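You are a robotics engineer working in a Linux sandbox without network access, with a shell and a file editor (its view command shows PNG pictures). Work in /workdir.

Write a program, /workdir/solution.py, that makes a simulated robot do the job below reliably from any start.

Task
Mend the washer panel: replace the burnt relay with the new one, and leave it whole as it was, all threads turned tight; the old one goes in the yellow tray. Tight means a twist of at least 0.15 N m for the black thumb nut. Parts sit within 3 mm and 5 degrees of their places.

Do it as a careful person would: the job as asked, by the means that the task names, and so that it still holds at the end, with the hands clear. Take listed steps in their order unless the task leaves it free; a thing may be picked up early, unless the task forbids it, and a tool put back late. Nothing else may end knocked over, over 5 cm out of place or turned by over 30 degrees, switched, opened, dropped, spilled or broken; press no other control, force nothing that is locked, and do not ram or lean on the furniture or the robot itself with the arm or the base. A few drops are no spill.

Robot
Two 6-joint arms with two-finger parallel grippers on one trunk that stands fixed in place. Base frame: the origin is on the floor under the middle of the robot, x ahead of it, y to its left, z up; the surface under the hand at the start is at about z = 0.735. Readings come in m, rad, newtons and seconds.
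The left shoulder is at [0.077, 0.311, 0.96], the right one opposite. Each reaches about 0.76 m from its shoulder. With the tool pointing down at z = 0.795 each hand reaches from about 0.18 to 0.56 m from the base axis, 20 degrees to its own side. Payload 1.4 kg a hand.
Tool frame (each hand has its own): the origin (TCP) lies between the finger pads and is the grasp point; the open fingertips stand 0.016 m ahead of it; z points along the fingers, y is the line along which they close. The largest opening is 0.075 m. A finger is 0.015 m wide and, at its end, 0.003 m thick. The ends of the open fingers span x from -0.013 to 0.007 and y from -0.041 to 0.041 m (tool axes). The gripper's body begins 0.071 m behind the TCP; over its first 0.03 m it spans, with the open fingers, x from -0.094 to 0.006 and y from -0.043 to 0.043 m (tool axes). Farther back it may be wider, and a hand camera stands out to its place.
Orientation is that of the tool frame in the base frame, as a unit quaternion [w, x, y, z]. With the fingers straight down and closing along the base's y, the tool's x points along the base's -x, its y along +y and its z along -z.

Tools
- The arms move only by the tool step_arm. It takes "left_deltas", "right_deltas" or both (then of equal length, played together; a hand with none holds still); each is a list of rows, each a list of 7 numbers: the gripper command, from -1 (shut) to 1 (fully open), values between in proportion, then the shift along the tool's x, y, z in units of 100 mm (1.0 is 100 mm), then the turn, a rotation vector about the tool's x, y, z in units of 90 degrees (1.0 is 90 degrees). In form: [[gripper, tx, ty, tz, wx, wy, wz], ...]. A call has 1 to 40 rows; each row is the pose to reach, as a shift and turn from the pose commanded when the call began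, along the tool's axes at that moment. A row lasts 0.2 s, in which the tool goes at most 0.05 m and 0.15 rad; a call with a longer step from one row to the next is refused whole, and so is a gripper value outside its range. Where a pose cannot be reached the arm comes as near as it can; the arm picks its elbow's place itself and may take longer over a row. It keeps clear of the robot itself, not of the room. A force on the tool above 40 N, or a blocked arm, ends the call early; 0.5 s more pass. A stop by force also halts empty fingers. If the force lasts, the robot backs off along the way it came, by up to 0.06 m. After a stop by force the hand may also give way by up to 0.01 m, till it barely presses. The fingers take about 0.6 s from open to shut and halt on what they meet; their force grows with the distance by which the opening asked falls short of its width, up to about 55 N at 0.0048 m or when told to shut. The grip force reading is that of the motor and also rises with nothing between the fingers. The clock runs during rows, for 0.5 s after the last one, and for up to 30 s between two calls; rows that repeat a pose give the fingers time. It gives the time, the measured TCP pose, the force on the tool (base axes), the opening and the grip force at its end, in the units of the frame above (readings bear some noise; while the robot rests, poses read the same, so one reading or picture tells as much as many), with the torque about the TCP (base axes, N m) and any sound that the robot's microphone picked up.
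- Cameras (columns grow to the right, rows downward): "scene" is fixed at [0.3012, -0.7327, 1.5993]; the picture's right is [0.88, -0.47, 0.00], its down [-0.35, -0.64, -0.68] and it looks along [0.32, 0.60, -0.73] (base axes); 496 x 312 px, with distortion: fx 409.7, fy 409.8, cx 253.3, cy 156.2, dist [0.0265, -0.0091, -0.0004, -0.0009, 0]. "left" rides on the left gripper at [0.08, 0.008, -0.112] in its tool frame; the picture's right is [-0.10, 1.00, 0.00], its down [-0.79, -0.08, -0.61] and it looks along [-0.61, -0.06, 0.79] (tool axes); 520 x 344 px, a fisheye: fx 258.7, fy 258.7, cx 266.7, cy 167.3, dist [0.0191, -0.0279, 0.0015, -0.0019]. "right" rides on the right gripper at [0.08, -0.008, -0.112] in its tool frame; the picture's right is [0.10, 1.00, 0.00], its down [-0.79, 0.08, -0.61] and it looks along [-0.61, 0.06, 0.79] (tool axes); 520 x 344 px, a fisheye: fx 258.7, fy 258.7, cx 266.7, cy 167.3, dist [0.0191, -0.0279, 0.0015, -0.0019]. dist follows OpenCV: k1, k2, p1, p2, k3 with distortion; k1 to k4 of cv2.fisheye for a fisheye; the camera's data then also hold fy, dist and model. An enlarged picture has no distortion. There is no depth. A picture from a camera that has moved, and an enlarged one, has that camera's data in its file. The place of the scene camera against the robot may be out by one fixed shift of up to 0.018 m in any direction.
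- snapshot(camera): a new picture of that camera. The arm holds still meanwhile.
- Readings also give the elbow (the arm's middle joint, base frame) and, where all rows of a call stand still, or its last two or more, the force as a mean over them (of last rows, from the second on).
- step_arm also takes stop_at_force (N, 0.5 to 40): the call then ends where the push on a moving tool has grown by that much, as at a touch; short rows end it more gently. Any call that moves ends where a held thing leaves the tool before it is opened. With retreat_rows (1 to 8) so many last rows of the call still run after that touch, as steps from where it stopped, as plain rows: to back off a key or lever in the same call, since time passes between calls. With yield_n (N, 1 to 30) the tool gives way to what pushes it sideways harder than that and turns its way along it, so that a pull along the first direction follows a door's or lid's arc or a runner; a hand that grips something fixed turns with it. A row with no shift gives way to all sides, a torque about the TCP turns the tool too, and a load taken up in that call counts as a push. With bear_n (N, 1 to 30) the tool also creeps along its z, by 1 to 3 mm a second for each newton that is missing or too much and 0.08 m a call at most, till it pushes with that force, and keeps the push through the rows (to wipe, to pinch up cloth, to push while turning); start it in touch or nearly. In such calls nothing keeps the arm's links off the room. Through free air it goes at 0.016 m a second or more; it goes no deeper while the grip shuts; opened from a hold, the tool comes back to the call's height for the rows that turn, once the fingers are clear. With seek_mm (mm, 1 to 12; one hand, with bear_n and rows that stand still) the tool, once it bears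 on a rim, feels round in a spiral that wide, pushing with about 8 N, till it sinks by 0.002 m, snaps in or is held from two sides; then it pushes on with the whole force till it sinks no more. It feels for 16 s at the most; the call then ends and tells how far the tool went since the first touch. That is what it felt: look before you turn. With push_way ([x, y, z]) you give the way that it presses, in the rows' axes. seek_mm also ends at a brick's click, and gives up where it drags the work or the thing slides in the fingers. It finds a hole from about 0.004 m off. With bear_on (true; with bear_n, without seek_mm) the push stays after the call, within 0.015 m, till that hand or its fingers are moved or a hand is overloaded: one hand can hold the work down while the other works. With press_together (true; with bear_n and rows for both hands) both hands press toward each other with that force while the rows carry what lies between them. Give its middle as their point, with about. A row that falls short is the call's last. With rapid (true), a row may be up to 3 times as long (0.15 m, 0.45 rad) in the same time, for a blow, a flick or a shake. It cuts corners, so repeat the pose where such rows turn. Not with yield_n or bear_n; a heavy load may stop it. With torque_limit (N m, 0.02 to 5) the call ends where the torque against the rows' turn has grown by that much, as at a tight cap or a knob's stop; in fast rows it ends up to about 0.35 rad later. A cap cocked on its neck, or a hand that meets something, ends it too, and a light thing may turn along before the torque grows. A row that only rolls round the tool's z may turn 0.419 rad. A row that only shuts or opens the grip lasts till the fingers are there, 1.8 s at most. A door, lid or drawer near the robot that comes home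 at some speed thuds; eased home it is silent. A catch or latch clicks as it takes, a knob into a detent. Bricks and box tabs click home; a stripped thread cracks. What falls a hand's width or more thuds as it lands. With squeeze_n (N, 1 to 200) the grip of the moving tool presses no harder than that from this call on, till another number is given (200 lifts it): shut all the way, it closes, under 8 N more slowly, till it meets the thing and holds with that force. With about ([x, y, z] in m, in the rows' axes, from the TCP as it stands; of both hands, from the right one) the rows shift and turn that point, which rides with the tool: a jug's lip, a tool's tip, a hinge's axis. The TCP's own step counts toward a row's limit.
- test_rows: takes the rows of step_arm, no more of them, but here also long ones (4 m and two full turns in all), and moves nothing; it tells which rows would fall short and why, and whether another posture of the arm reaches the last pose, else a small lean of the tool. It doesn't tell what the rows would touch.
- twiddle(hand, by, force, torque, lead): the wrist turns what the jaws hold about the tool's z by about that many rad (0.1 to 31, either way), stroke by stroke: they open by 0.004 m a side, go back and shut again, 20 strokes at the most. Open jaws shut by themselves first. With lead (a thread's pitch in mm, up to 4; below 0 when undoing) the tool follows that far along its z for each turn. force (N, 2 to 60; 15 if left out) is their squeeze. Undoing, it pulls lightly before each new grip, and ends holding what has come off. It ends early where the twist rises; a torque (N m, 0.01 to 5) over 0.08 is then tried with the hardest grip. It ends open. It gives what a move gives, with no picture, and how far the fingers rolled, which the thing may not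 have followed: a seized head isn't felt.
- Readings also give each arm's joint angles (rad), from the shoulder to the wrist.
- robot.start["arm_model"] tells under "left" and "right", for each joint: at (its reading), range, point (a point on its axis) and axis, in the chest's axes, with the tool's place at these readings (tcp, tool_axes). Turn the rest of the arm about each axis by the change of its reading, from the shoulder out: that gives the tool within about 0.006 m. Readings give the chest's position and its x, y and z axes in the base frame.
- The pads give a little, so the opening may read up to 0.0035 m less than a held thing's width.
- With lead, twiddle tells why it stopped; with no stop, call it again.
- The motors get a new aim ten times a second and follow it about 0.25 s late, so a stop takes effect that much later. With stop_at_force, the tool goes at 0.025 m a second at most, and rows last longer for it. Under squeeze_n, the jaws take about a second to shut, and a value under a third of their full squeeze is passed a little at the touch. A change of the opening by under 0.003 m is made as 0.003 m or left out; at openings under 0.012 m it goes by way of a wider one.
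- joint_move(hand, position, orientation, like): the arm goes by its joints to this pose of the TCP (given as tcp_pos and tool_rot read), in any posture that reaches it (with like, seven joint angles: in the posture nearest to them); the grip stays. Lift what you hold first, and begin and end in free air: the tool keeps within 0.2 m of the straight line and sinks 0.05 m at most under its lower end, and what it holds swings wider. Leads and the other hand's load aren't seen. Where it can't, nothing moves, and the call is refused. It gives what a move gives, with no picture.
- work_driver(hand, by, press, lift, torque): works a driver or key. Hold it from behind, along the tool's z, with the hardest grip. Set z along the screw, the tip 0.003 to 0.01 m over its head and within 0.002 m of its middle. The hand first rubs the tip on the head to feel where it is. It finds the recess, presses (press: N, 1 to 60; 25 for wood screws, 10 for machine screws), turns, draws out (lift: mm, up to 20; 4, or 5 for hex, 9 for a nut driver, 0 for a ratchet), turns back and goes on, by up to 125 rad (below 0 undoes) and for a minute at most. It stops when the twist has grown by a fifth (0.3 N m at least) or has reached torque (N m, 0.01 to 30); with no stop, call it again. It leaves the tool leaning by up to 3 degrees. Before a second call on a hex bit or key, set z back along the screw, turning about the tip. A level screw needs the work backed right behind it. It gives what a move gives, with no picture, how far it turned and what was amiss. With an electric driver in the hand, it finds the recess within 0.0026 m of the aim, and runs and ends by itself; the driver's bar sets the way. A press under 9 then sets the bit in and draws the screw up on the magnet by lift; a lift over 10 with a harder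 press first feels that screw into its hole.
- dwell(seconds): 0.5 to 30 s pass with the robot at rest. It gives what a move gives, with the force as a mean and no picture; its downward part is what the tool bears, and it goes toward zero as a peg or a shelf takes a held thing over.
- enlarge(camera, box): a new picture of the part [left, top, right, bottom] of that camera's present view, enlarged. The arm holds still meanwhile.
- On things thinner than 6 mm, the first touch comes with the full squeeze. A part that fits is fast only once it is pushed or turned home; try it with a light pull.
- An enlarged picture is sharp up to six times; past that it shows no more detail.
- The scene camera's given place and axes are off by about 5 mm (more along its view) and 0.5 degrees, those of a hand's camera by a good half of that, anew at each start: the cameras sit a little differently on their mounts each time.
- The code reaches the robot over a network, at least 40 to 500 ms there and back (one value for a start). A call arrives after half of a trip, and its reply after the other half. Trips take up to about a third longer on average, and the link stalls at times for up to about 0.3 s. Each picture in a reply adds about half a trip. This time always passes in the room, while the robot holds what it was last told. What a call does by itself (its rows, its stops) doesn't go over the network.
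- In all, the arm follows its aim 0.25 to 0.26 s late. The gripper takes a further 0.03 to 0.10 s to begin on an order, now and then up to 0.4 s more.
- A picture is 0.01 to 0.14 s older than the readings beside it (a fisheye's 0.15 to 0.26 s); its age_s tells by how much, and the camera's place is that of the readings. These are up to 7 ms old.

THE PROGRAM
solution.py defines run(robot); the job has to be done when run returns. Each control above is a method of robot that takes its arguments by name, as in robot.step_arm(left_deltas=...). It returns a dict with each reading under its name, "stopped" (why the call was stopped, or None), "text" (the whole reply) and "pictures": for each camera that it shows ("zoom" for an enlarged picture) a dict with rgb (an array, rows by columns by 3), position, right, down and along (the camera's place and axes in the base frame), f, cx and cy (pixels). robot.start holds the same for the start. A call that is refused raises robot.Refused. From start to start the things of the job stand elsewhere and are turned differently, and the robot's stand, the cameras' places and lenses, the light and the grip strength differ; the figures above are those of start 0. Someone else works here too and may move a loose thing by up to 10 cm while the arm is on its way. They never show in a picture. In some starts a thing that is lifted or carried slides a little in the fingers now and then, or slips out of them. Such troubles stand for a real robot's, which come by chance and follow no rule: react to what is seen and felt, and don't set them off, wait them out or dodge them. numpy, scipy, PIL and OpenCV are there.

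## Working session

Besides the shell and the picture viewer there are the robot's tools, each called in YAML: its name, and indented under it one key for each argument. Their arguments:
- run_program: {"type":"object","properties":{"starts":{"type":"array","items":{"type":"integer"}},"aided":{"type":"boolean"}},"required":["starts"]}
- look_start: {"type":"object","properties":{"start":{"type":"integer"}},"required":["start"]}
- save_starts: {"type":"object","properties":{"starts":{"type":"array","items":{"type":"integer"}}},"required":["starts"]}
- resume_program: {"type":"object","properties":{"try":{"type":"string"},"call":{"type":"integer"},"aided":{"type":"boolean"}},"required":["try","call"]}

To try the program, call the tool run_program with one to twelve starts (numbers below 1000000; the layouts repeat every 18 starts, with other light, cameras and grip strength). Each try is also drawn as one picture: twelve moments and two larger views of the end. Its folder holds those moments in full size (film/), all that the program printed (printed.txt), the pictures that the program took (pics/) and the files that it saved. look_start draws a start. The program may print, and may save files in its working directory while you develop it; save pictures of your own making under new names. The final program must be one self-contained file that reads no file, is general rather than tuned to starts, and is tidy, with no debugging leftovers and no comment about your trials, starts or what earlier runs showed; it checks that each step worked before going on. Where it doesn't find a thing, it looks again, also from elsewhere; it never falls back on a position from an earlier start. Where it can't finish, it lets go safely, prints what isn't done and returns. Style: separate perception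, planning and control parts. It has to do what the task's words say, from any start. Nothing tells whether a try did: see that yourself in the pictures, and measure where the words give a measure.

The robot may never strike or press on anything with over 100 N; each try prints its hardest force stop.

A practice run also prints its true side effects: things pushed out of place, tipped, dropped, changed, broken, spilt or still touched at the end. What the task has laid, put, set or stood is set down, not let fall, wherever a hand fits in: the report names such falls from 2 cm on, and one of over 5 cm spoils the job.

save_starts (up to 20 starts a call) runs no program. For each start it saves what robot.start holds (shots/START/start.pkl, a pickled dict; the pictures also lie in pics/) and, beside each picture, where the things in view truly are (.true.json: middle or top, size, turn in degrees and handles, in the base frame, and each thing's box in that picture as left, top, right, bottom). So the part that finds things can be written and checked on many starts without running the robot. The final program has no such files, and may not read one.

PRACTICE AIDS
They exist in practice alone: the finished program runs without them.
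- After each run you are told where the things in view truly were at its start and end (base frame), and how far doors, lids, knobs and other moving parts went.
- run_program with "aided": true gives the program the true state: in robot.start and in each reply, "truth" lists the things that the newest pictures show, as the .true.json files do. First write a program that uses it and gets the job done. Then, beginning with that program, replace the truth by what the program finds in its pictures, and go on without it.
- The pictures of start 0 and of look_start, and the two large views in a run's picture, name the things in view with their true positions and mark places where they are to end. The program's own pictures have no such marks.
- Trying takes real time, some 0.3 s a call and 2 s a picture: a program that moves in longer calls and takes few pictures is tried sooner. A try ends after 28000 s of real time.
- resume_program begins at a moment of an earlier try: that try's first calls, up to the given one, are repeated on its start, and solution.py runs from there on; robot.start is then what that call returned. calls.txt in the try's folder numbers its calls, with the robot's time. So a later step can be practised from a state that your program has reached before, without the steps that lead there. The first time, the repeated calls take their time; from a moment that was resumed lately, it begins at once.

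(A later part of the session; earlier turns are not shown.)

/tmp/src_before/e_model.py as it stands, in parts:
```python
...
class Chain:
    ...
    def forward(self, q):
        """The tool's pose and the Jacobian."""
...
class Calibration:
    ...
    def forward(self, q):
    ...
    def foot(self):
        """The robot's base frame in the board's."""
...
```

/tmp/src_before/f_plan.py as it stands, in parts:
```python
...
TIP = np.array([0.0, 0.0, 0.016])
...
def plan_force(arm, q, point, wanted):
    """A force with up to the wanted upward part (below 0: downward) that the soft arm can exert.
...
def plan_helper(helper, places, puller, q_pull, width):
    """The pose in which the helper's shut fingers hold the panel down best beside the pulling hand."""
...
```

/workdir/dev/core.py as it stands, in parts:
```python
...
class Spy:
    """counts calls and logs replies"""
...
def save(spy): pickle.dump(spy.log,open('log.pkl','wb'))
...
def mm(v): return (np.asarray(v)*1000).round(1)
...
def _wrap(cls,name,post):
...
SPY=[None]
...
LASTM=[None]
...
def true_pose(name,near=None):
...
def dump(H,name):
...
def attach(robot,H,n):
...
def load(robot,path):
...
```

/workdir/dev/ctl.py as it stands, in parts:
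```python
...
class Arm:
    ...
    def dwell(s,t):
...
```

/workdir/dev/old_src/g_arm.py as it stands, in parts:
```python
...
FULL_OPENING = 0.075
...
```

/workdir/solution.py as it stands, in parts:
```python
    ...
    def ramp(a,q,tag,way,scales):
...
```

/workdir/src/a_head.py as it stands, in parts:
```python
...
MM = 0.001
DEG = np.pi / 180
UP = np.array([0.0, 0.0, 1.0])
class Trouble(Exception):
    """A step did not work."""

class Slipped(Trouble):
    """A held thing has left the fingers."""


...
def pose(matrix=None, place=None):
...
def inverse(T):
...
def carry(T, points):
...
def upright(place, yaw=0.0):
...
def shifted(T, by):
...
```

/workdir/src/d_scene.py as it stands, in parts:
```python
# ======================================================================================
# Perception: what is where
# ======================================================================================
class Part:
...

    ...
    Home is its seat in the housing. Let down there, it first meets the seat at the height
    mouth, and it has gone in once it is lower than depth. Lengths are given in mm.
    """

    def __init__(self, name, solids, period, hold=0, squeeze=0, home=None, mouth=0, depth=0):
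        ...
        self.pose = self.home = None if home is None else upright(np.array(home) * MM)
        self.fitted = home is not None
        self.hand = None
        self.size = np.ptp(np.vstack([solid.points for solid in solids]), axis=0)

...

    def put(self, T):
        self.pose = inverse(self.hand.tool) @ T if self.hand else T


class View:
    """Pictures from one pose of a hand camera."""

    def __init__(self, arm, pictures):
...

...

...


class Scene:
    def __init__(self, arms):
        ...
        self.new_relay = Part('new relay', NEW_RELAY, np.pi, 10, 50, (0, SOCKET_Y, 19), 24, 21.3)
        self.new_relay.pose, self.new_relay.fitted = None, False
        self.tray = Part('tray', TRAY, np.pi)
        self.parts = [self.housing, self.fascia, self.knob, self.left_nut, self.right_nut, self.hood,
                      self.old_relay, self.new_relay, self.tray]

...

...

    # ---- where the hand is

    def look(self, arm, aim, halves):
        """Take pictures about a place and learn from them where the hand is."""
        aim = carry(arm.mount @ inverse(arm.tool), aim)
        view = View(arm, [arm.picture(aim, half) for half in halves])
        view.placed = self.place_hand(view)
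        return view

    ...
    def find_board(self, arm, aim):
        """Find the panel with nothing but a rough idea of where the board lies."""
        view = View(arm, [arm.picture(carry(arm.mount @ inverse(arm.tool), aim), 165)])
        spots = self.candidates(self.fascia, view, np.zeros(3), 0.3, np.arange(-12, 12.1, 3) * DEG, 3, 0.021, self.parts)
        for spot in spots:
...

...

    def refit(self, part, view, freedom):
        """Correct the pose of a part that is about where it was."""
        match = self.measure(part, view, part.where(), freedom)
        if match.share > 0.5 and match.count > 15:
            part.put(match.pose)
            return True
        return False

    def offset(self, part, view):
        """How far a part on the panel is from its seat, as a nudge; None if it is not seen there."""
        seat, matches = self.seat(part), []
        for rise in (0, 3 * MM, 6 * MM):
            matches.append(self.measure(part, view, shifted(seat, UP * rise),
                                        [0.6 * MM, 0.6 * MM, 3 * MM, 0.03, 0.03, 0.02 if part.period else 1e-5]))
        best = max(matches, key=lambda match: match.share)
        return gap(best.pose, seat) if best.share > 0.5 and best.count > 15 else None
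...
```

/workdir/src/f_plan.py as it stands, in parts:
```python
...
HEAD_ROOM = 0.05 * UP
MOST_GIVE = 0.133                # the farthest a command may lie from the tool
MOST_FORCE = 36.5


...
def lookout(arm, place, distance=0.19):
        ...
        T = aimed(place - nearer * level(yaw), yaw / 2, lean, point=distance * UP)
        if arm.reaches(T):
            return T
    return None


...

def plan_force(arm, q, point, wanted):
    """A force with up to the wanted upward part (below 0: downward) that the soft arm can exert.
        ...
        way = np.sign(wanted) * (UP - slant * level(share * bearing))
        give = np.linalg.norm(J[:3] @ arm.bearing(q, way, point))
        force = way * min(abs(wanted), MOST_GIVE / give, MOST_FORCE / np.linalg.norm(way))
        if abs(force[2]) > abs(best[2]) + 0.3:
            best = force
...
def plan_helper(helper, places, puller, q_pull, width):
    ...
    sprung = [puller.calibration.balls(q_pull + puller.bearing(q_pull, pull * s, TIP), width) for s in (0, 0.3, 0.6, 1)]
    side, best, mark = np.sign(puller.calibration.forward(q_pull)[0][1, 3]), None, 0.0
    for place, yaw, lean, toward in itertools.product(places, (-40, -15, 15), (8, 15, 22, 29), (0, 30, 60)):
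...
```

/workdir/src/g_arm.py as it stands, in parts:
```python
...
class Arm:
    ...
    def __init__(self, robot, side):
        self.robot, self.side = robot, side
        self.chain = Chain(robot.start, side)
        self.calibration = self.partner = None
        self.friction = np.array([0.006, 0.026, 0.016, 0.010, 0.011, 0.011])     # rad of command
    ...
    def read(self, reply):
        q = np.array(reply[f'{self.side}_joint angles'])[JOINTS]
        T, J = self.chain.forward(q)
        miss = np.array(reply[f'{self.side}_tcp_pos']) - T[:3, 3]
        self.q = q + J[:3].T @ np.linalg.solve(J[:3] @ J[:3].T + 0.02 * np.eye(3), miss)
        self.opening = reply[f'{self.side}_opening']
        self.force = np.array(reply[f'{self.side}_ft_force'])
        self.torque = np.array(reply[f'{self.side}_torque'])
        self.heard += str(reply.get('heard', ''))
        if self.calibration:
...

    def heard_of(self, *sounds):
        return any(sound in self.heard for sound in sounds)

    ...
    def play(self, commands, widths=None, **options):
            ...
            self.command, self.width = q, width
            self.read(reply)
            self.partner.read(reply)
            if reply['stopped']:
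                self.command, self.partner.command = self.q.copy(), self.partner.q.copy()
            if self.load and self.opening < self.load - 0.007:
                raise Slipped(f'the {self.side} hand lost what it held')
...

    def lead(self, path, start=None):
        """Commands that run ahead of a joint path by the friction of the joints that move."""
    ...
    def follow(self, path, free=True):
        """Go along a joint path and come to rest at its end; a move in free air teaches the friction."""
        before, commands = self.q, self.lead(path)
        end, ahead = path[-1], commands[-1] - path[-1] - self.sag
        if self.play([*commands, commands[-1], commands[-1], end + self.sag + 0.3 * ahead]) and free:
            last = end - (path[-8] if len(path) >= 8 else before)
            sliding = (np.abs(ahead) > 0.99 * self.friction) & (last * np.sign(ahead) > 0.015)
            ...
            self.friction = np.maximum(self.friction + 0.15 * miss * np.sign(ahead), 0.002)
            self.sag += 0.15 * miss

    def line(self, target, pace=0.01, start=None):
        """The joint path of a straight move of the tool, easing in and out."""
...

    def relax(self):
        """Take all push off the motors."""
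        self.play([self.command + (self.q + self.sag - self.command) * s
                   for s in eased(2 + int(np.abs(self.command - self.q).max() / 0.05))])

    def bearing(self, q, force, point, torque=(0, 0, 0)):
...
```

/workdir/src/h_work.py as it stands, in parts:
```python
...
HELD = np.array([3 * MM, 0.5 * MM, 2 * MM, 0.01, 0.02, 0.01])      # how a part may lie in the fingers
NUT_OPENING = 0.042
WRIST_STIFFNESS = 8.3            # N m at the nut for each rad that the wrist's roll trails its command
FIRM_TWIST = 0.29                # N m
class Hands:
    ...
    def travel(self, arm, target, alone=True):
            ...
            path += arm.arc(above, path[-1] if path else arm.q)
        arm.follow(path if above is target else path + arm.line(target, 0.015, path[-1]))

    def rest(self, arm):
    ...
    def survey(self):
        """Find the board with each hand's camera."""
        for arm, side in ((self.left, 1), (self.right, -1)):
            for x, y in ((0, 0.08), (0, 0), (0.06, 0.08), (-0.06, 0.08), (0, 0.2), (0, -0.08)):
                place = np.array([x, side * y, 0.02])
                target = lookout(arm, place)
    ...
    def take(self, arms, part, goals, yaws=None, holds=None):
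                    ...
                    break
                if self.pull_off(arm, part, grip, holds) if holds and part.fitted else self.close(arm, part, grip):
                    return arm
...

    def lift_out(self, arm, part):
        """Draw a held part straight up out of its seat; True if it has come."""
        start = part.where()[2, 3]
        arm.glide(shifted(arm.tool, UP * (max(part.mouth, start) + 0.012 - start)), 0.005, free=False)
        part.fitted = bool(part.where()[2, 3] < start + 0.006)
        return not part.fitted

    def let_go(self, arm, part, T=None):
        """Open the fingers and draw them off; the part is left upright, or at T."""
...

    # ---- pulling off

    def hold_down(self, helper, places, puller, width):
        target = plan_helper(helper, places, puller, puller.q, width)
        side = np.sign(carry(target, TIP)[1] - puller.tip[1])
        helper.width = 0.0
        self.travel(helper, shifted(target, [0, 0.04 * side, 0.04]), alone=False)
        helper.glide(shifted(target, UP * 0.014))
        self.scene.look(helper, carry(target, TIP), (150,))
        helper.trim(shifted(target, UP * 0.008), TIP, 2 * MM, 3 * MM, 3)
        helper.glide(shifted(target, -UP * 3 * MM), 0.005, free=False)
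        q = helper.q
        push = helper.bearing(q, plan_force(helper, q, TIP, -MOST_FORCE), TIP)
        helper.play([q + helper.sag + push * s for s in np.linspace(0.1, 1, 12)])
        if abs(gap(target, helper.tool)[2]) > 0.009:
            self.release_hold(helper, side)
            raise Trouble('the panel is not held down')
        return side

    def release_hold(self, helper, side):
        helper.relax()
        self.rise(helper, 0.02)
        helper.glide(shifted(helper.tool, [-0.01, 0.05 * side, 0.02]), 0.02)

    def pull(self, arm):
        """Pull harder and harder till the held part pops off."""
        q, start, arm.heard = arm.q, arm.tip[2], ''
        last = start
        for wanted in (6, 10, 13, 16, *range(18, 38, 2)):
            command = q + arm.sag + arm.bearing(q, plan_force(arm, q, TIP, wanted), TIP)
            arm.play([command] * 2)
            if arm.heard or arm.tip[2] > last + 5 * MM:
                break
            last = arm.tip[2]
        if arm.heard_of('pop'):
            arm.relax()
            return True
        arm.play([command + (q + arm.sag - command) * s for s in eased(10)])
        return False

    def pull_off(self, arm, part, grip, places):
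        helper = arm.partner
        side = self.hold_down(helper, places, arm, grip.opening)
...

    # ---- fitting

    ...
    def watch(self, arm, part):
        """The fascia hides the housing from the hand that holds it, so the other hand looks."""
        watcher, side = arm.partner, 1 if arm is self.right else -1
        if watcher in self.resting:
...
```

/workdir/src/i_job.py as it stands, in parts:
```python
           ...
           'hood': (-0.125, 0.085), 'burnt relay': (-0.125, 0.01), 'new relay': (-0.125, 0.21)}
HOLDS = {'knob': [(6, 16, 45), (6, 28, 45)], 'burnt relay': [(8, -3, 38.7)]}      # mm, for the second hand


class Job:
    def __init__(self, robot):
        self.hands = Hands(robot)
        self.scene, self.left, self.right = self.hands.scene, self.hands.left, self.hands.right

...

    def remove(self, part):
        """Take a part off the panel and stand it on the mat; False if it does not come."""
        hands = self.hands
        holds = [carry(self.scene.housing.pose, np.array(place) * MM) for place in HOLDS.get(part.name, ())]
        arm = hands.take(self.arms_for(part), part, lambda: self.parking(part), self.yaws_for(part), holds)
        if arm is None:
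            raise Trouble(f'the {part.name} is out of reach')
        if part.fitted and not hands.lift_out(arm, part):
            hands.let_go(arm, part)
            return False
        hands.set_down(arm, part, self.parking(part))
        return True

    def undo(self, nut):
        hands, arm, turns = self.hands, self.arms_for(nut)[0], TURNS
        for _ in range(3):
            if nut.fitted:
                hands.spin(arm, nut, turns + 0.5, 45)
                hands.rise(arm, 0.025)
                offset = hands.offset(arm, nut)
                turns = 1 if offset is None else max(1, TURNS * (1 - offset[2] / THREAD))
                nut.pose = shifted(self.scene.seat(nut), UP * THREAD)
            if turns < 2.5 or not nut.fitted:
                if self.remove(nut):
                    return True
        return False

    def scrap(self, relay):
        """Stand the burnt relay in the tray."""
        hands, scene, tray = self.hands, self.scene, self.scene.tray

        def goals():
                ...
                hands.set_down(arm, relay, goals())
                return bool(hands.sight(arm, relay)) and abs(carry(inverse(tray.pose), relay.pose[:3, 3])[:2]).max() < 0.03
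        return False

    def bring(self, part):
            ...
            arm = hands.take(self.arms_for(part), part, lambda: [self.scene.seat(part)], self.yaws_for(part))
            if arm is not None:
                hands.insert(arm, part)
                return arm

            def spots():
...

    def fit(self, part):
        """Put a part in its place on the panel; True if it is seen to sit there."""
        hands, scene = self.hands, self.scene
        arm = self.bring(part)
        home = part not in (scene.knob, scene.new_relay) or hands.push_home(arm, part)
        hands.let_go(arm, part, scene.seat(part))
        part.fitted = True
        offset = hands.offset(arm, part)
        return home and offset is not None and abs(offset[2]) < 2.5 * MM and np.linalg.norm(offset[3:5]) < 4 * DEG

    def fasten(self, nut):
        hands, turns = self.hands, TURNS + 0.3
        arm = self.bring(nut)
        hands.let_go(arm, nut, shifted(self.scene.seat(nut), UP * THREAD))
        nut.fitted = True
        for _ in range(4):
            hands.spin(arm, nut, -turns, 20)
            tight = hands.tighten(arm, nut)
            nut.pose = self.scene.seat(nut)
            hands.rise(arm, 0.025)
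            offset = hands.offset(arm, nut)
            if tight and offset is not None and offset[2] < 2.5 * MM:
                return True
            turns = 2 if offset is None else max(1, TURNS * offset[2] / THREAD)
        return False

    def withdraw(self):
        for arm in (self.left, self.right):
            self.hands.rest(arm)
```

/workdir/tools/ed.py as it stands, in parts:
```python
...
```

```bash
cd /workdir; grep -h "offset .* nut" runs/03[123]*/printed.txt | cut -c1-120; cat > /tmp/e.py <<'E'
import sys;sys.path.insert(0,'/workdir/tools')
from ed import *
# ---- planning
sub('f_plan.py','''MOST_GIVE = 0.133                # the farthest a command may lie from the tool
MOST_FORCE = 36.5
''','''MOST_FORCE = 36.5                # N; past these three limits the robot takes the arm for blocked
MOST_GIVE = 0.135                # m by which a command lies beyond the tool
MOST_LAG = 0.162                 # rad by which the shoulder trails its command
''')
sub('f_plan.py','def plan_force(arm, q, point, wanted):','def plan_force(arm, q, point, wanted, give=MOST_GIVE):')
sub('f_plan.py','''        give = np.linalg.norm(J[:3] @ arm.bearing(q, way, point))
        force = way * min(abs(wanted), MOST_GIVE / give, MOST_FORCE / np.linalg.norm(way))
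''','''        lag = arm.bearing(q, way, point)
        force = way * min(abs(wanted), give / np.linalg.norm(J[:3] @ lag), MOST_LAG / abs(lag[1]),
                          MOST_FORCE / np.linalg.norm(way))
''')
sub('f_plan.py','''        if arm.reaches(T):
            return T
    return None
''','''        if arm.reaches(T) and carry(inverse(arm.calibration.foot()), T[:3, 3])[0] > 0.19:
            return T
    return None
''')
# ---- arm
sub('g_arm.py','''        q = np.array(reply[f'{self.side}_joint angles'])[JOINTS]
        T, J = self.chain.forward(q)
        miss = np.array(reply[f'{self.side}_tcp_pos']) - T[:3, 3]
''','''        self.reading = {name: reply[f'{self.side}_{key}']
                        for name, key in (('position', 'tcp_pos'), ('orientation', 'tool_rot'), ('like', 'joint angles'))}
        q = np.array(self.reading['like'])[JOINTS]
        T, J = self.chain.forward(q)
        miss = np.array(self.reading['position']) - T[:3, 3]
''')
sub('g_arm.py','''        self.torque = np.array(reply[f'{self.side}_torque'])
''','')
sub('g_arm.py','''    def heard_of(self, *sounds):
''','''    def take_in(self, reply):
        """Read a reply for both arms; False if the call was stopped, which ends the push of both."""
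        self.read(reply)
        self.partner.read(reply)
        if reply['stopped']:
            self.command, self.partner.command = self.q.copy(), self.partner.q.copy()
        if self.emptied():
            raise Trouble(f'the {self.side} hand has lost what it held')
        return not reply['stopped']

    def emptied(self):
        return self.load is not None and self.opening < self.load - 0.007

    def heard_of(self, *sounds):
''')
between('g_arm.py','''            self.read(reply)
            self.partner.read(reply)
            if reply['stopped']:
                self.command, self.partner.command = self.q.copy(), self.partner.q.copy()
            if self.load''','    def lead(','''            if not self.take_in(reply):
                return False
            if any('out of reach' in key for key in reply):
                self.restart()
                return False
        return True

    def restart(self):
        """Make the measured pose the commanded one, whatever the command was; False if that is refused."""
        try:
            reply = self.robot.joint_move(hand=self.side, **self.reading)
        except self.robot.Refused:
            return False
        self.command = self.q.copy()
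        self.take_in(reply)
        return True

    def settle(self):
        for _ in range(5):
            before = self.q
            self.take_in(self.robot.dwell(seconds=0.5))
            if np.abs(self.q - before).max() < 0.004:
                break

''')
sub('g_arm.py','''        """Go along a joint path and come to rest at its end; a move in free air teaches the friction."""
''','''        """Go along a joint path and come to rest at its end, or give False. A move in free air teaches the friction."""
''')
sub('g_arm.py','''        if self.play([*commands, commands[-1], commands[-1], end + self.sag + 0.3 * ahead]) and free:
''','''        arrived = self.play([*commands, commands[-1], commands[-1], end + self.sag + 0.3 * ahead])
        if arrived and free:
''')
sub('g_arm.py','''            self.sag += 0.15 * miss
''','''            self.sag += 0.15 * miss
        return arrived
''')
sub('g_arm.py','''        self.play([self.command + (self.q + self.sag - self.command) * s
                   for s in eased(2 + int(np.abs(self.command - self.q).max() / 0.05))])
''','''        lag = np.abs(self.command - self.q).max()
        if lag < 0.1 or not self.restart():
            self.ramp(self.q + self.sag, 2 + int(lag / 0.05))
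''')
sub('g_arm.py','''    def relax(self):
''','''    def ramp(self, command, rows):
        return self.play([self.command + (command - self.command) * s for s in eased(rows)])

    def relax(self):
''')
between('a_head.py','class Slipped','# ======================================================================================\n# Geometry','')
# ---- scene
sub('d_scene.py','''        aim = carry(arm.mount @ inverse(arm.tool), aim)
        view = View(arm, [arm.picture(aim, half) for half in halves])
''','''        arm.settle()
        aim = carry(arm.mount @ inverse(arm.tool), aim)
        view = View(arm, [arm.picture(aim, half) for half in halves])
''')
sub('d_scene.py','''        view = View(arm, [arm.picture(carry(arm.mount @ inverse(arm.tool), aim), 165)])
''','''        arm.settle()
        view = View(arm, [arm.picture(carry(arm.mount @ inverse(arm.tool), aim), 165)])
''')
sub('d_scene.py','''    mouth, and it has gone in once it is lower than depth. Lengths are given in mm.
''','''    mouth, and it has gone in once it is lower than depth. Lengths are given in mm.
    It is fitted while it is in its seat, and fast while a push fit holds it there.
''')
sub('d_scene.py','''        self.fitted = home is not None
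''','''        self.fitted, self.fast = home is not None, False
''')
sub('d_scene.py','''        self.new_relay.pose, self.new_relay.fitted = None, False
''','''        self.new_relay.pose, self.new_relay.fitted = None, False
        self.knob.fast = self.old_relay.fast = True
''')
between('d_scene.py','    def refit(self','    def offset(','''    def refit(self, part, view, freedom):
        """Correct the pose of a held part, which may have slid in the fingers."""
        match = self.measure(part, view, part.where(), freedom)
        if match.share < 0.75:
            board, slides = view.board, np.arange(-9, 9.1, 1.5) * MM
            guess = sweep(view.pictures[-1], part.solids, [board @ part.where()], self.backdrop(view, [part]), view.up,
                          board @ part.hand.tool, [slides, 0, slides, 0, np.arange(-20, 21, 2.5) * DEG, 0], blur=4)[0]
            other = self.measure(part, view, inverse(board) @ guess, freedom)
            match = other if other.share > match.share + 0.15 else match
        if match.share > 0.5 and match.count > 15:
            part.pose = inverse(part.hand.tool) @ match.pose
            return True
        return False

''')
between('d_scene.py','''
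    def put(self, T):''','\n\nclass View','')
# ---- skills
sub('h_work.py','''        arm.follow(path if above is target else path + arm.line(target, 0.015, path[-1]))
''','''        if not arm.follow(path if above is target else path + arm.line(target, 0.015, path[-1])):
            raise Trouble(f'the {arm.side} hand was stopped on its way')
''')
sub('h_work.py','if holds and part.fitted else self.close','if part.fast else self.close')
between('h_work.py','    def hold_down(','    # ---- fitting','''    def hold_down(self, helper, places, puller, width):
        """Set the helper's shut fingers on the panel; the height of the place where they stand."""
        target = plan_helper(helper, places, puller, puller.q, width)
        helper.width = 0.0
        self.travel(helper, shifted(target, [0, 0.04 * helper.outward, 0.04]), alone=False)
        helper.glide(shifted(target, UP * 0.014))
        self.scene.look(helper, carry(target, TIP), (150,))
        helper.trim(shifted(target, UP * 0.008), TIP, 2 * MM, 3 * MM, 3)
        helper.glide(shifted(target, -UP * 3 * MM), 0.005, free=False)
        return carry(target, TIP)[2]

    def press(self, helper, height):
        """Press as hard as the robot allows. The links bend, so the fingers seem to sink in a little."""
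        helper.relax()
        q = helper.q
        push = helper.bearing(q, plan_force(helper, q, TIP, -MOST_FORCE), TIP)
        if not any(helper.ramp(q + helper.sag + share * push, 12) for share in (1, 0.9, 0.8)) \\
                or helper.force[2] < HOLDING_FORCE or not -0.016 < helper.tip[2] - height < 0.004:
            raise Trouble('the panel is not held down')

    def release_hold(self, helper):
        helper.relax()
        self.rise(helper, 0.02)
        helper.glide(shifted(helper.tool, [-0.01, 0.05 * helper.outward, 0.02]), 0.02)

    def pull(self, arm, height):
        """Pull harder and harder till the held part pops off."""
        q, last, arm.heard = arm.q, arm.tip[2], ''
        for force, give in PULLS:
            if arm.partner.force[2] < HOLDING_FORCE:
                arm.relax()
                self.press(arm.partner, height)
            arm.play([q + arm.sag + arm.bearing(q, plan_force(arm, q, TIP, force, give), TIP)] * 2)
            if arm.heard or arm.tip[2] > last + 5 * MM:
                break
            last = max(last, arm.tip[2])
        arm.settle()
        if not arm.heard_of('pop'):
            arm.ramp(q + arm.sag, 10)
        arm.relax()
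        return arm.heard_of('pop')

    def pull_off(self, arm, part, grip, places):
        helper = arm.partner
        height = self.hold_down(helper, places, arm, grip.opening)
        arm.heard = ''
        try:
            self.press(helper, height)
            if self.close(arm, part, grip) and not self.pull(arm, height):
                self.let_go(arm, part, self.scene.seat(part))
        finally:
            part.fast = not arm.heard_of('pop')
            self.release_hold(helper)
        return part.hand is arm

''')
sub('h_work.py','''NUT_OPENING = 0.042
''','''PULLS = [*[(force, 0.078) for force in (6, 10, 13, 16, 18, 20, 22, 24)],           # N, and m of give
         (26, 0.095), (29, 0.11), (32, 0.125)]
HOLDING_FORCE = 14               # N
NUT_OPENING = 0.042
''')
sub('g_arm.py','''        self.robot, self.side = robot, side
''','''        self.robot, self.side = robot, side
        self.outward = 1 if side == 'left' else -1
''')
sub('h_work.py','''        for arm, side in ((self.left, 1), (self.right, -1)):
''','''        for arm in (self.left, self.right):
''')
sub('h_work.py','[x, side * y, 0.02]','[x, arm.outward * y, 0.02]')
sub('h_work.py','watcher, side = arm.partner, 1 if arm is self.right else -1','watcher, side = arm.partner, arm.partner.outward')
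sub('f_plan.py','side, best, mark = np.sign(puller.calibration.forward(q_pull)[0][1, 3]), None, 0.0','side, best, mark = puller.outward, None, 0.0')
between('h_work.py','    def lift_out(','    def let_go(','''    def lift_out(self, arm, part):
        """Draw a held part straight up out of its seat; True if it has come."""
        rise = max(part.mouth + 0.012 - part.where()[2, 3], 0)
        arm.glide(shifted(arm.tool, UP * rise), 0.005, free=False)
        part.fitted = bool(part.where()[2, 3] < part.mouth + 0.003)
        return not part.fitted

''')
sub('h_work.py','''    # ---- pulling off
''','''    def recover(self):
        """After a mishap, take note of what has slipped and draw both hands off the panel."""
        for arm in (self.left, self.right):
            part = self.held_by(arm)
            if arm.emptied():
                place, yaw = part.where()[:3, 3], yaw_of(part.where())
                arm.load = part.hand = None
                part.fitted = part.fitted or np.linalg.norm((place - self.scene.seat(part)[:3, 3])[:2]) < 6 * MM
                part.pose = self.scene.seat(part) if part.fitted else upright([*place[:2], self.scene.floor(place, part)], yaw)
            arm.relax()
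            if part is not None and part.hand and part.fast:
                self.let_go(arm, part, self.scene.seat(part))
            elif arm not in self.resting:
                if arm.load is None and arm.opening > 0.01:
                    arm.set_width(min(FULL_OPENING, arm.opening + 0.008))
                if arm.tip[2] < 0.08:
                    self.rise(arm, 0.03)

    # ---- pulling off
''')
# ---- job
between('i_job.py','    def undo(self','    def scrap(','''    def undo(self, nut):
        """Turn a nut till it is seen to have risen by its thread's length, and take it off."""
        hands, arm, turns = self.hands, self.arms_for(nut)[0], TURNS
        for _ in range(3):
            if not nut.fitted:
                break
            hands.spin(arm, nut, turns + 1, 45)
            nut.pose = shifted(self.scene.seat(nut), UP * THREAD)
            hands.rise(arm, 0.025)
            offset = hands.offset(arm, nut)
            if offset is not None and offset[2] > 0.7 * THREAD:
                break
            turns = 2 if offset is None else TURNS * (1 - offset[2] / THREAD)
        else:
            raise Trouble(f'the {nut.name} does not come undone')
        self.remove(nut)

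''')
between('i_job.py','    def remove(self','    def undo(','''    def remove(self, part):
        """Take a part off the panel and stand it on the mat."""
        hands = self.hands
        holds = [carry(self.scene.housing.pose, np.array(place) * MM) for place in HOLDS.get(part.name, ())]
        arm = hands.take(self.arms_for(part), part, lambda: self.parking(part), self.yaws_for(part), holds)
        if arm is None:
            raise Trouble(f'the {part.name} is out of reach')
        if part.fitted and not hands.lift_out(arm, part):
            hands.let_go(arm, part, self.scene.seat(part))
            raise Trouble(f'the {part.name} does not come out')
        hands.set_down(arm, part, self.parking(part))

''')
sub('i_job.py','''                return bool(hands.sight(arm, relay)) and abs(carry(inverse(tray.pose), relay.pose[:3, 3])[:2]).max() < 0.03
        return False
''','''                if hands.sight(arm, relay) and abs(carry(inverse(tray.pose), relay.pose[:3, 3])[:2]).max() < 0.03:
                    return
                break
        raise Trouble('the burnt relay is not in the tray')
''')
sub('i_job.py','''            if arm is not None:
                hands.insert(arm, part)
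''','''            if arm is not None:
                part.fitted = False
                hands.insert(arm, part)
''')
between('i_job.py','    def fit(self',None,'''    def fit(self, part):
        """Put a part in its place on the panel, and see that it sits there."""
        hands, scene = self.hands, self.scene
        if part.fast:
            self.remove(part)
        arm = self.bring(part)
        if part.name in HOLDS:
            part.fast = hands.push_home(arm, part)
            if not part.fast:
                raise Trouble(f'the {part.name} does not snap in')
        part.fitted = True
        hands.let_go(arm, part, scene.seat(part))
        offset = hands.offset(arm, part)
        if offset is None or abs(offset[2]) > 2.5 * MM or np.linalg.norm(offset[3:5]) > 4 * DEG:
            raise Trouble(f'the {part.name} is not seen in its seat')

    def fasten(self, nut):
        """Set a nut on its stud and turn it till it is down and tight."""
        hands, arm, turns = self.hands, self.arms_for(nut)[0], TURNS + 0.3
        if not nut.fitted:
            holder = self.bring(nut)
            nut.fitted = True
            hands.let_go(holder, nut, shifted(self.scene.seat(nut), UP * THREAD))
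        for _ in range(3):
            hands.spin(arm, nut, -turns, 20)
            tight = hands.tighten(arm, nut)
            nut.pose = self.scene.seat(nut)
            hands.rise(arm, 0.025)
            offset = hands.offset(arm, nut)
            if tight and offset is not None and offset[2] < 2.5 * MM:
                return
            if not tight and offset is None:
                nut.fitted = False
                break
            turns = 2 if offset is None else max(1, TURNS * offset[2] / THREAD)
        raise Trouble(f'the {nut.name} is not tight')

    def withdraw(self):
        for arm in (self.left, self.right):
            self.hands.rest(arm)

    # ---- when a step fails

    def empty_hands(self):
        self.hands.recover()
        for part in self.scene.parts:
            if part.hand:
                part.fitted = False
                self.hands.set_down(part.hand, part, self.parking(part, np.array([0, 25, -25]) * DEG))

    def succeeds(self, action, *arguments):
        try:
            action(*arguments)
        except (Trouble, self.robot.Refused) as trouble:
            print(f'Trouble: {trouble}')
            return False
        return True

    def attempt(self, action, *arguments):
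        """Try a step a few times, each time from empty hands."""
        for _ in range(ATTEMPTS):
            if self.succeeds(action, *arguments):
                return True
            if not any(self.succeeds(self.empty_hands) for _ in range(3)):
                break
        return False


def run(robot):
    job = Job(robot)
    steps = job.steps()
    for done, (_, *step) in enumerate(steps):
        if not job.attempt(*step):
            job.succeeds(job.withdraw)
            print('Not done: ' + '; '.join(name for name, *_ in steps[done:]) + '.')
            return
    print('The panel is mended.')
''')
sub('i_job.py','''        self.hands = Hands(robot)
''','''        self.robot, self.hands = robot, Hands(robot)
''')
sub('i_job.py','''HOLDS = {'knob': [(6, 16, 45), (6, 28, 45)], 'burnt relay': [(8, -3, 38.7)]}      # mm, for the second hand
''','''HOLDS = {'knob': [(6, 16, 45), (6, 28, 45)],              # where the second hand holds the panel down, in mm
         'burnt relay': [(8, -3, 38.7)], 'new relay': [(8, -3, 38.7)]}
ATTEMPTS = 4
''')
E
python3 /tmp/e.py
cat > dev/job.py <<'E'
from core import *
import core,traceback
def _off(r,a,k,pre):
    if not pre: print('     offset',a[1].name,None if r[0] is None else mm(r[0]),f's={LASTM[0].share:.2f}',true_pose(a[1].name,a[1].pose[:3,3]))
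core._wrap(Scene,'offset',_off)
def _say(name):
    def post(r,a,k,pre):
        if not pre:
            p=[x for x in a if isinstance(x,Part)];arm=[x for x in a if isinstance(x,Arm)]
            print(f' [{SPY[0].n}] {name}',p[0].name if p else '',r[0] if isinstance(r[0],(bool,np.bool_)) else '',*(['o',arm[0].opening] if arm else []),*(['F',arm[0].force] if name=='press' else []),*([mm(p[0].where()[:3,3]),true_pose(p[0].name,p[0].where()[:3,3])] if p and p[0].pose is not None else []),flush=True)
    core._wrap(Hands,name,post)
for n in('close','pull','lift_out','let_go','lower','push_home','tighten','press','spin'): _say(n)
def succeeds(self,action,*arguments):
    try: action(*arguments)
    except (Trouble,self.robot.Refused) as t:
        print(f'!!! [{SPY[0].n}] Trouble: {t} in',[f.name for f in traceback.extract_tb(t.__traceback__) if f.name!='g'][1:],flush=True)
        TROUBLES.append(t);dump(self.hands,f't{len(TROUBLES)}');save(SPY[0])
        if len(TROUBLES)>=LIMIT[0]: raise SystemExit
        return False
    return True
TROUBLES=[];LIMIT=[6]
Job.succeeds=succeeds
def drive(robot,ck=None,first=0,last=99,pre=None):
    job=Job.__new__(Job)
    if ck: H=load(robot,ck)
    else:
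        spy=Spy(robot);H=Hands(spy);attach(robot,H,0)
    job.robot=robot;job.hands=H;job.scene,job.left,job.right=H.scene,H.left,H.right
    try:
        if pre: pre(job)
        for i,(name,*step) in list(enumerate(job.steps()))[first:last+1]:
            print('######',i,name,flush=True)
            if not job.attempt(*step): print('FAILED');break
            dump(H,str(i+1))
        else: print('DONE with',len(TROUBLES),'troubles')
    except SystemExit: print('GAVE UP')
    finally: save(SPY[0])
E
cat > tools/build.sh <<'E'
#!/bin/bash
cd /workdir
python3 - <<'P'
import glob
open('solution.py','w').write('\n\n\n'.join(open(f).read().strip('\n') for f in sorted(glob.glob('src/[a-z]_*.py')))+'\n')
P
python3 -m py_compile solution.py && wc solution.py
E
cat > tools/dev.sh <<'E'
#!/bin/bash
# freeze the present source so that edits during a run do no harm
cd /workdir; printf "import sys;sys.path.insert(0,'/workdir/dev')\nfrom job import *\ndef run(robot): drive(robot$1)\n" > solution.py
E
bash tools/build.sh; python3 -m pyflakes solution.py 2>&1 | head; grep -n "Slipped\|\.put(\|refit_panel\|landmarks\|\.torque" solution.py dev/core.py
```

```text
     offset right nut [ -0.1  -0.    7.   -8.8 -12.8  -0. ] s=0.82 ([1.0, -123.0, 51.0], -137.0, 0)
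     offset left nut [ -0.1   0.3   7.  -14.4  -4.8   0. ] s=0.93 ([0.0, 122.0, 51.0], -137.0, 0)
     offset left nut [ -0.5   0.3   1.5   8.3 -15.1  -0.1] s=0.40 ([0.0, 122.0, 45.0], -149.0, 0)
     offset right nut [-0.1 -0.2  0.8 13.4 -1.6  0. ] s=0.83 ([-1.0, -122.0, 45.0], -152.0, 0)
     offset right nut [ -0.4   0.2   7.2 -19.8 -10.4  -0. ] s=0.84 ([1.0, -122.0, 51.0], -144.0, 0)
     offset left nut [  0.1   0.2   6.  -22.5  -3.9   0.1] s=0.88 ([0.0, 121.0, 51.0], -129.0, 0)
     offset left nut [-0.2  0.1  1.2  6.2 -5.5 -0.2] s=0.66 ([1.0, 122.0, 45.0], -149.0, 0)
     offset right nut [ 0.2 -0.3  0.8 18.2 12.4  0. ] s=0.81 ([0.0, -121.0, 45.0], -161.0, 0)
     offset right nut [  0.2   0.5   8.1 -20.9   2.8   0.1] s=0.82 ([-1.0, -122.0, 51.0], -159.0, 0)
     offset left nut [  0.5   0.1   6.2 -12.8  -2.9   0. ] s=0.89 ([0.0, 122.0, 51.0], -147.0, 0)
     offset right nut [ -0.3   0.1   7.1  -6.4 -17.7   0. ] s=0.90 ([1.0, -123.0, 51.0], -159.0, 0)
     offset left nut [  1.2   0.1   6.7 -14.5  17.1   0.5] s=0.89 ([0.0, 122.0, 51.0], 159.0, 0)
     offset left nut [ -0.3  -0.1   1.3   8.3 -12.4   0. ] s=0.76 ([1.0, 122.0, 45.0], 146.0, 0)
 1877 11320 92082 solution.py
python3.13: No module named pyflakes
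```

```bash
cd /workdir; cat > /tmp/e.py <<'E'
import sys;sys.path.insert(0,'/workdir/tools')
from ed import *
sub('i_job.py','offset[2] > 0.7 * THREAD','offset[2] > 0.8 * THREAD')
sub('h_work.py','''                    return arm
            else:
                raise Trouble(f'the {part.name} could not be taken')
''','''                    return arm
                if part.fitted and not part.fast and self.offset(arm, part) is None:
                    self.scene.lose(part)
            else:
                raise Trouble(f'the {part.name} could not be taken')
''')
sub('h_work.py','''                place, yaw = part.where()[:3, 3], yaw_of(part.where())
                arm.load = part.hand = None
                part.fitted = part.fitted or np.linalg.norm((place - self.scene.seat(part)[:3, 3])[:2]) < 6 * MM
                part.pose = self.scene.seat(part) if part.fitted else upright([*place[:2], self.scene.floor(place, part)], yaw)
''','''                part.pose, part.hand, arm.load = part.where(), None, None
                if np.linalg.norm(gap(part.pose, self.scene.seat(part))[:2]) < 6 * MM:
                    part.pose, part.fitted = self.scene.seat(part), True
                else:
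                    self.scene.lose(part)
''')
sub('d_scene.py','''    # ---- where the hand is
''','''    def lose(self, part):
        """A part is no longer where it was taken to be; the search for it will begin below that place."""
        part.fitted = False
        part.pose = upright([*part.pose[:2, 3], self.floor(part.pose[:3, 3], part)], yaw_of(part.pose))

    # ---- where the hand is
''')
sub('i_job.py','''                nut.fitted = False
                break
''','''                self.scene.lose(nut)
                break
''')
E
python3 /tmp/e.py; bash tools/build.sh; bash tools/dev.sh ",last=1"; cat solution.py
```

```text
 1885 11351 92419 solution.py
import sys;sys.path.insert(0,'/workdir/dev')
from job import *
def run(robot): drive(robot,last=1)
```

run_program:
  starts: [1]
  aided: true

```text
start 1: the program ran to its end; ended at 112 s after 55 calls; force stops 0; side effects: none; picture: runs/036_start1/film.png
truly, at the start (base frame, m): white fascia middle [0.53, 0.085, 0.768], turned -90.0 degrees; new relay middle [0.477, 0.386, 0.752], turned -54.0 degrees; black thumb nut middle [0.53, 0.207, 0.787], turned -90.0 degrees; black thumb nut middle [0.53, -0.037, 0.787], turned -90.0 degrees; programme knob middle [0.53, 0.019, 0.789], turned -90.0 degrees; scrap top [0.53, -0.17, 0.748], turned -90.0 degrees; yellow tray middle [0.53, -0.17, 0.755], turned -90.0 degrees; control panel housing middle [0.53, 0.085, 0.768], turned -90.0 degrees; panel kit board middle [0.53, 0.085, 0.743], turned -90.0 degrees; yellow towel middle [0.559, -0.387, 0.759], its own corners [[0.577, -0.303, 0.738], [0.633, -0.393, 0.74], [0.591, -0.537, 0.748], [0.582, -0.322, 0.775]], 24% lying open; blue t-shirt middle [0.576, 0.567, 0.781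], its own corners (two of the hem, then the upper outer ends) [[0.619, 0.665, 0.737], [0.6, 0.633, 0.736], [0.536, 0.664, 0.766], [0.55, 0.663, 0.739]], the middle of its top edge [0.555, 0.508, 0.814], 12% lying open
truly, at the end (base frame, m): white fascia middle [0.531, 0.085, 0.768], turned -90.0 degrees; new relay middle [0.478, 0.386, 0.752], turned -54.0 degrees; black thumb nut middle [0.531, 0.207, 0.787], turned -90.0 degrees; black thumb nut middle [0.531, -0.037, 0.787], turned -90.0 degrees; programme knob middle [0.407, 0.023, 0.744], turned -90.0 degrees; scrap top [0.53, -0.17, 0.748], turned -90.0 degrees; control panel housing middle [0.531, 0.085, 0.768], turned -90.0 degrees; panel kit board middle [0.531, 0.085, 0.743], turned -90.0 degrees; yellow tray middle [0.53, -0.17, 0.755], turned -90.0 degrees; blue t-shirt middle [0.576, 0.567, 0.781], its own corners (two of the hem, then the upper outer ends) [[0.619, 0.665, 0.737], [0.6, 0.633, 0.736], [0.536, 0.664, 0.766], [0.55, 0.663, 0.739]], the middle of its top edge [0.555, 0.508, 0.814], 12% lying open; yellow towel middle [0.559, -0.387, 0.759], its own corners [[0.577, -0.303, 0.738], [0.633, -0.393, 0.74], [0.591, -0.537, 0.748], [0.582, -0.322, 0.775]], 24% lying open; control panel leaflet middle [0.814, -0.166, 0.868], turned -103.0 degrees
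###### 0 find the panel and the parts
  mount left True [-5.   1.3  1.8 -0.3 -0.   2.3]
  [5] look l n=347 s=0.96 [-18.5  -3.4   1.6  11.8 -64.9  30.1] 
  mount right True [-0.4  1.4 -1.4 -0.8 -0.   2. ]
  [10] look r n=256 s=0.96 [ 15.1  35.9  -4.  -33.   77.6 -28.8] 
  [13] look r n=236 s=0.99 [-1.9 -0.2  0.6 -2.4  3.5  0.6] 
     spot tray True (array([   0.7, -255.1,    8.5]), 0) true ([0.0, -255.0, 9.0], 0.0, 0)
  [18] look l n=298 s=0.95 [ 3.  -0.   2.3 -2.7 -0.4  4.7] 
     spot new relay True (array([-53.7, 301.4,   9.2]), 36) true ([-53.0, 301.0, 8.0], 36.0, 0)
== checkpoint 1 call 19 t=37.1
###### 1 pull the knob off
  [24] look r n=796 s=0.92 [ 10.6  -5.3  -2.1 -20.7   0.9   3.5] 
     trim False 4 [1.2 3.2 1.2] -> [ 1.3 -0.4  1.5] [ 8. -2. -6.]
  [33] look l n=387 s=0.96 [-1.5  0.7 -0.6  0.7  9.9 -1.6] 
     trim True 1 [ 3.5 -0.8 -4.5] -> [ 0.3 -0.3 -0.8] [ 0. -6.  0.]
 [37] press   o 0.0 F [-9.6  0.6 28.4]
 [38] close knob True o 0.031 [  0.2 -66.1  45. ] ([1.0, -66.0, 45.0], 0.0, 0)
   [43] step_arm: None {'heard': 'pop'}
 [45] pull  True o 0.031
 [49] lift_out knob True o 0.031 [ 14.8 -48.5 108.4] ([13.0, -49.0, 108.0], 1.0, 7)
 [55] let_go knob  o 0.0472 [-128.1  -62.2    0. ] ([-124.0, -62.0, 0.0], 0.0, 0)
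== checkpoint 2 call 55 t=111.7
DONE with 0 troubles
```

```bash
cd /workdir; bash tools/dev.sh
```

```text
(no output)
```

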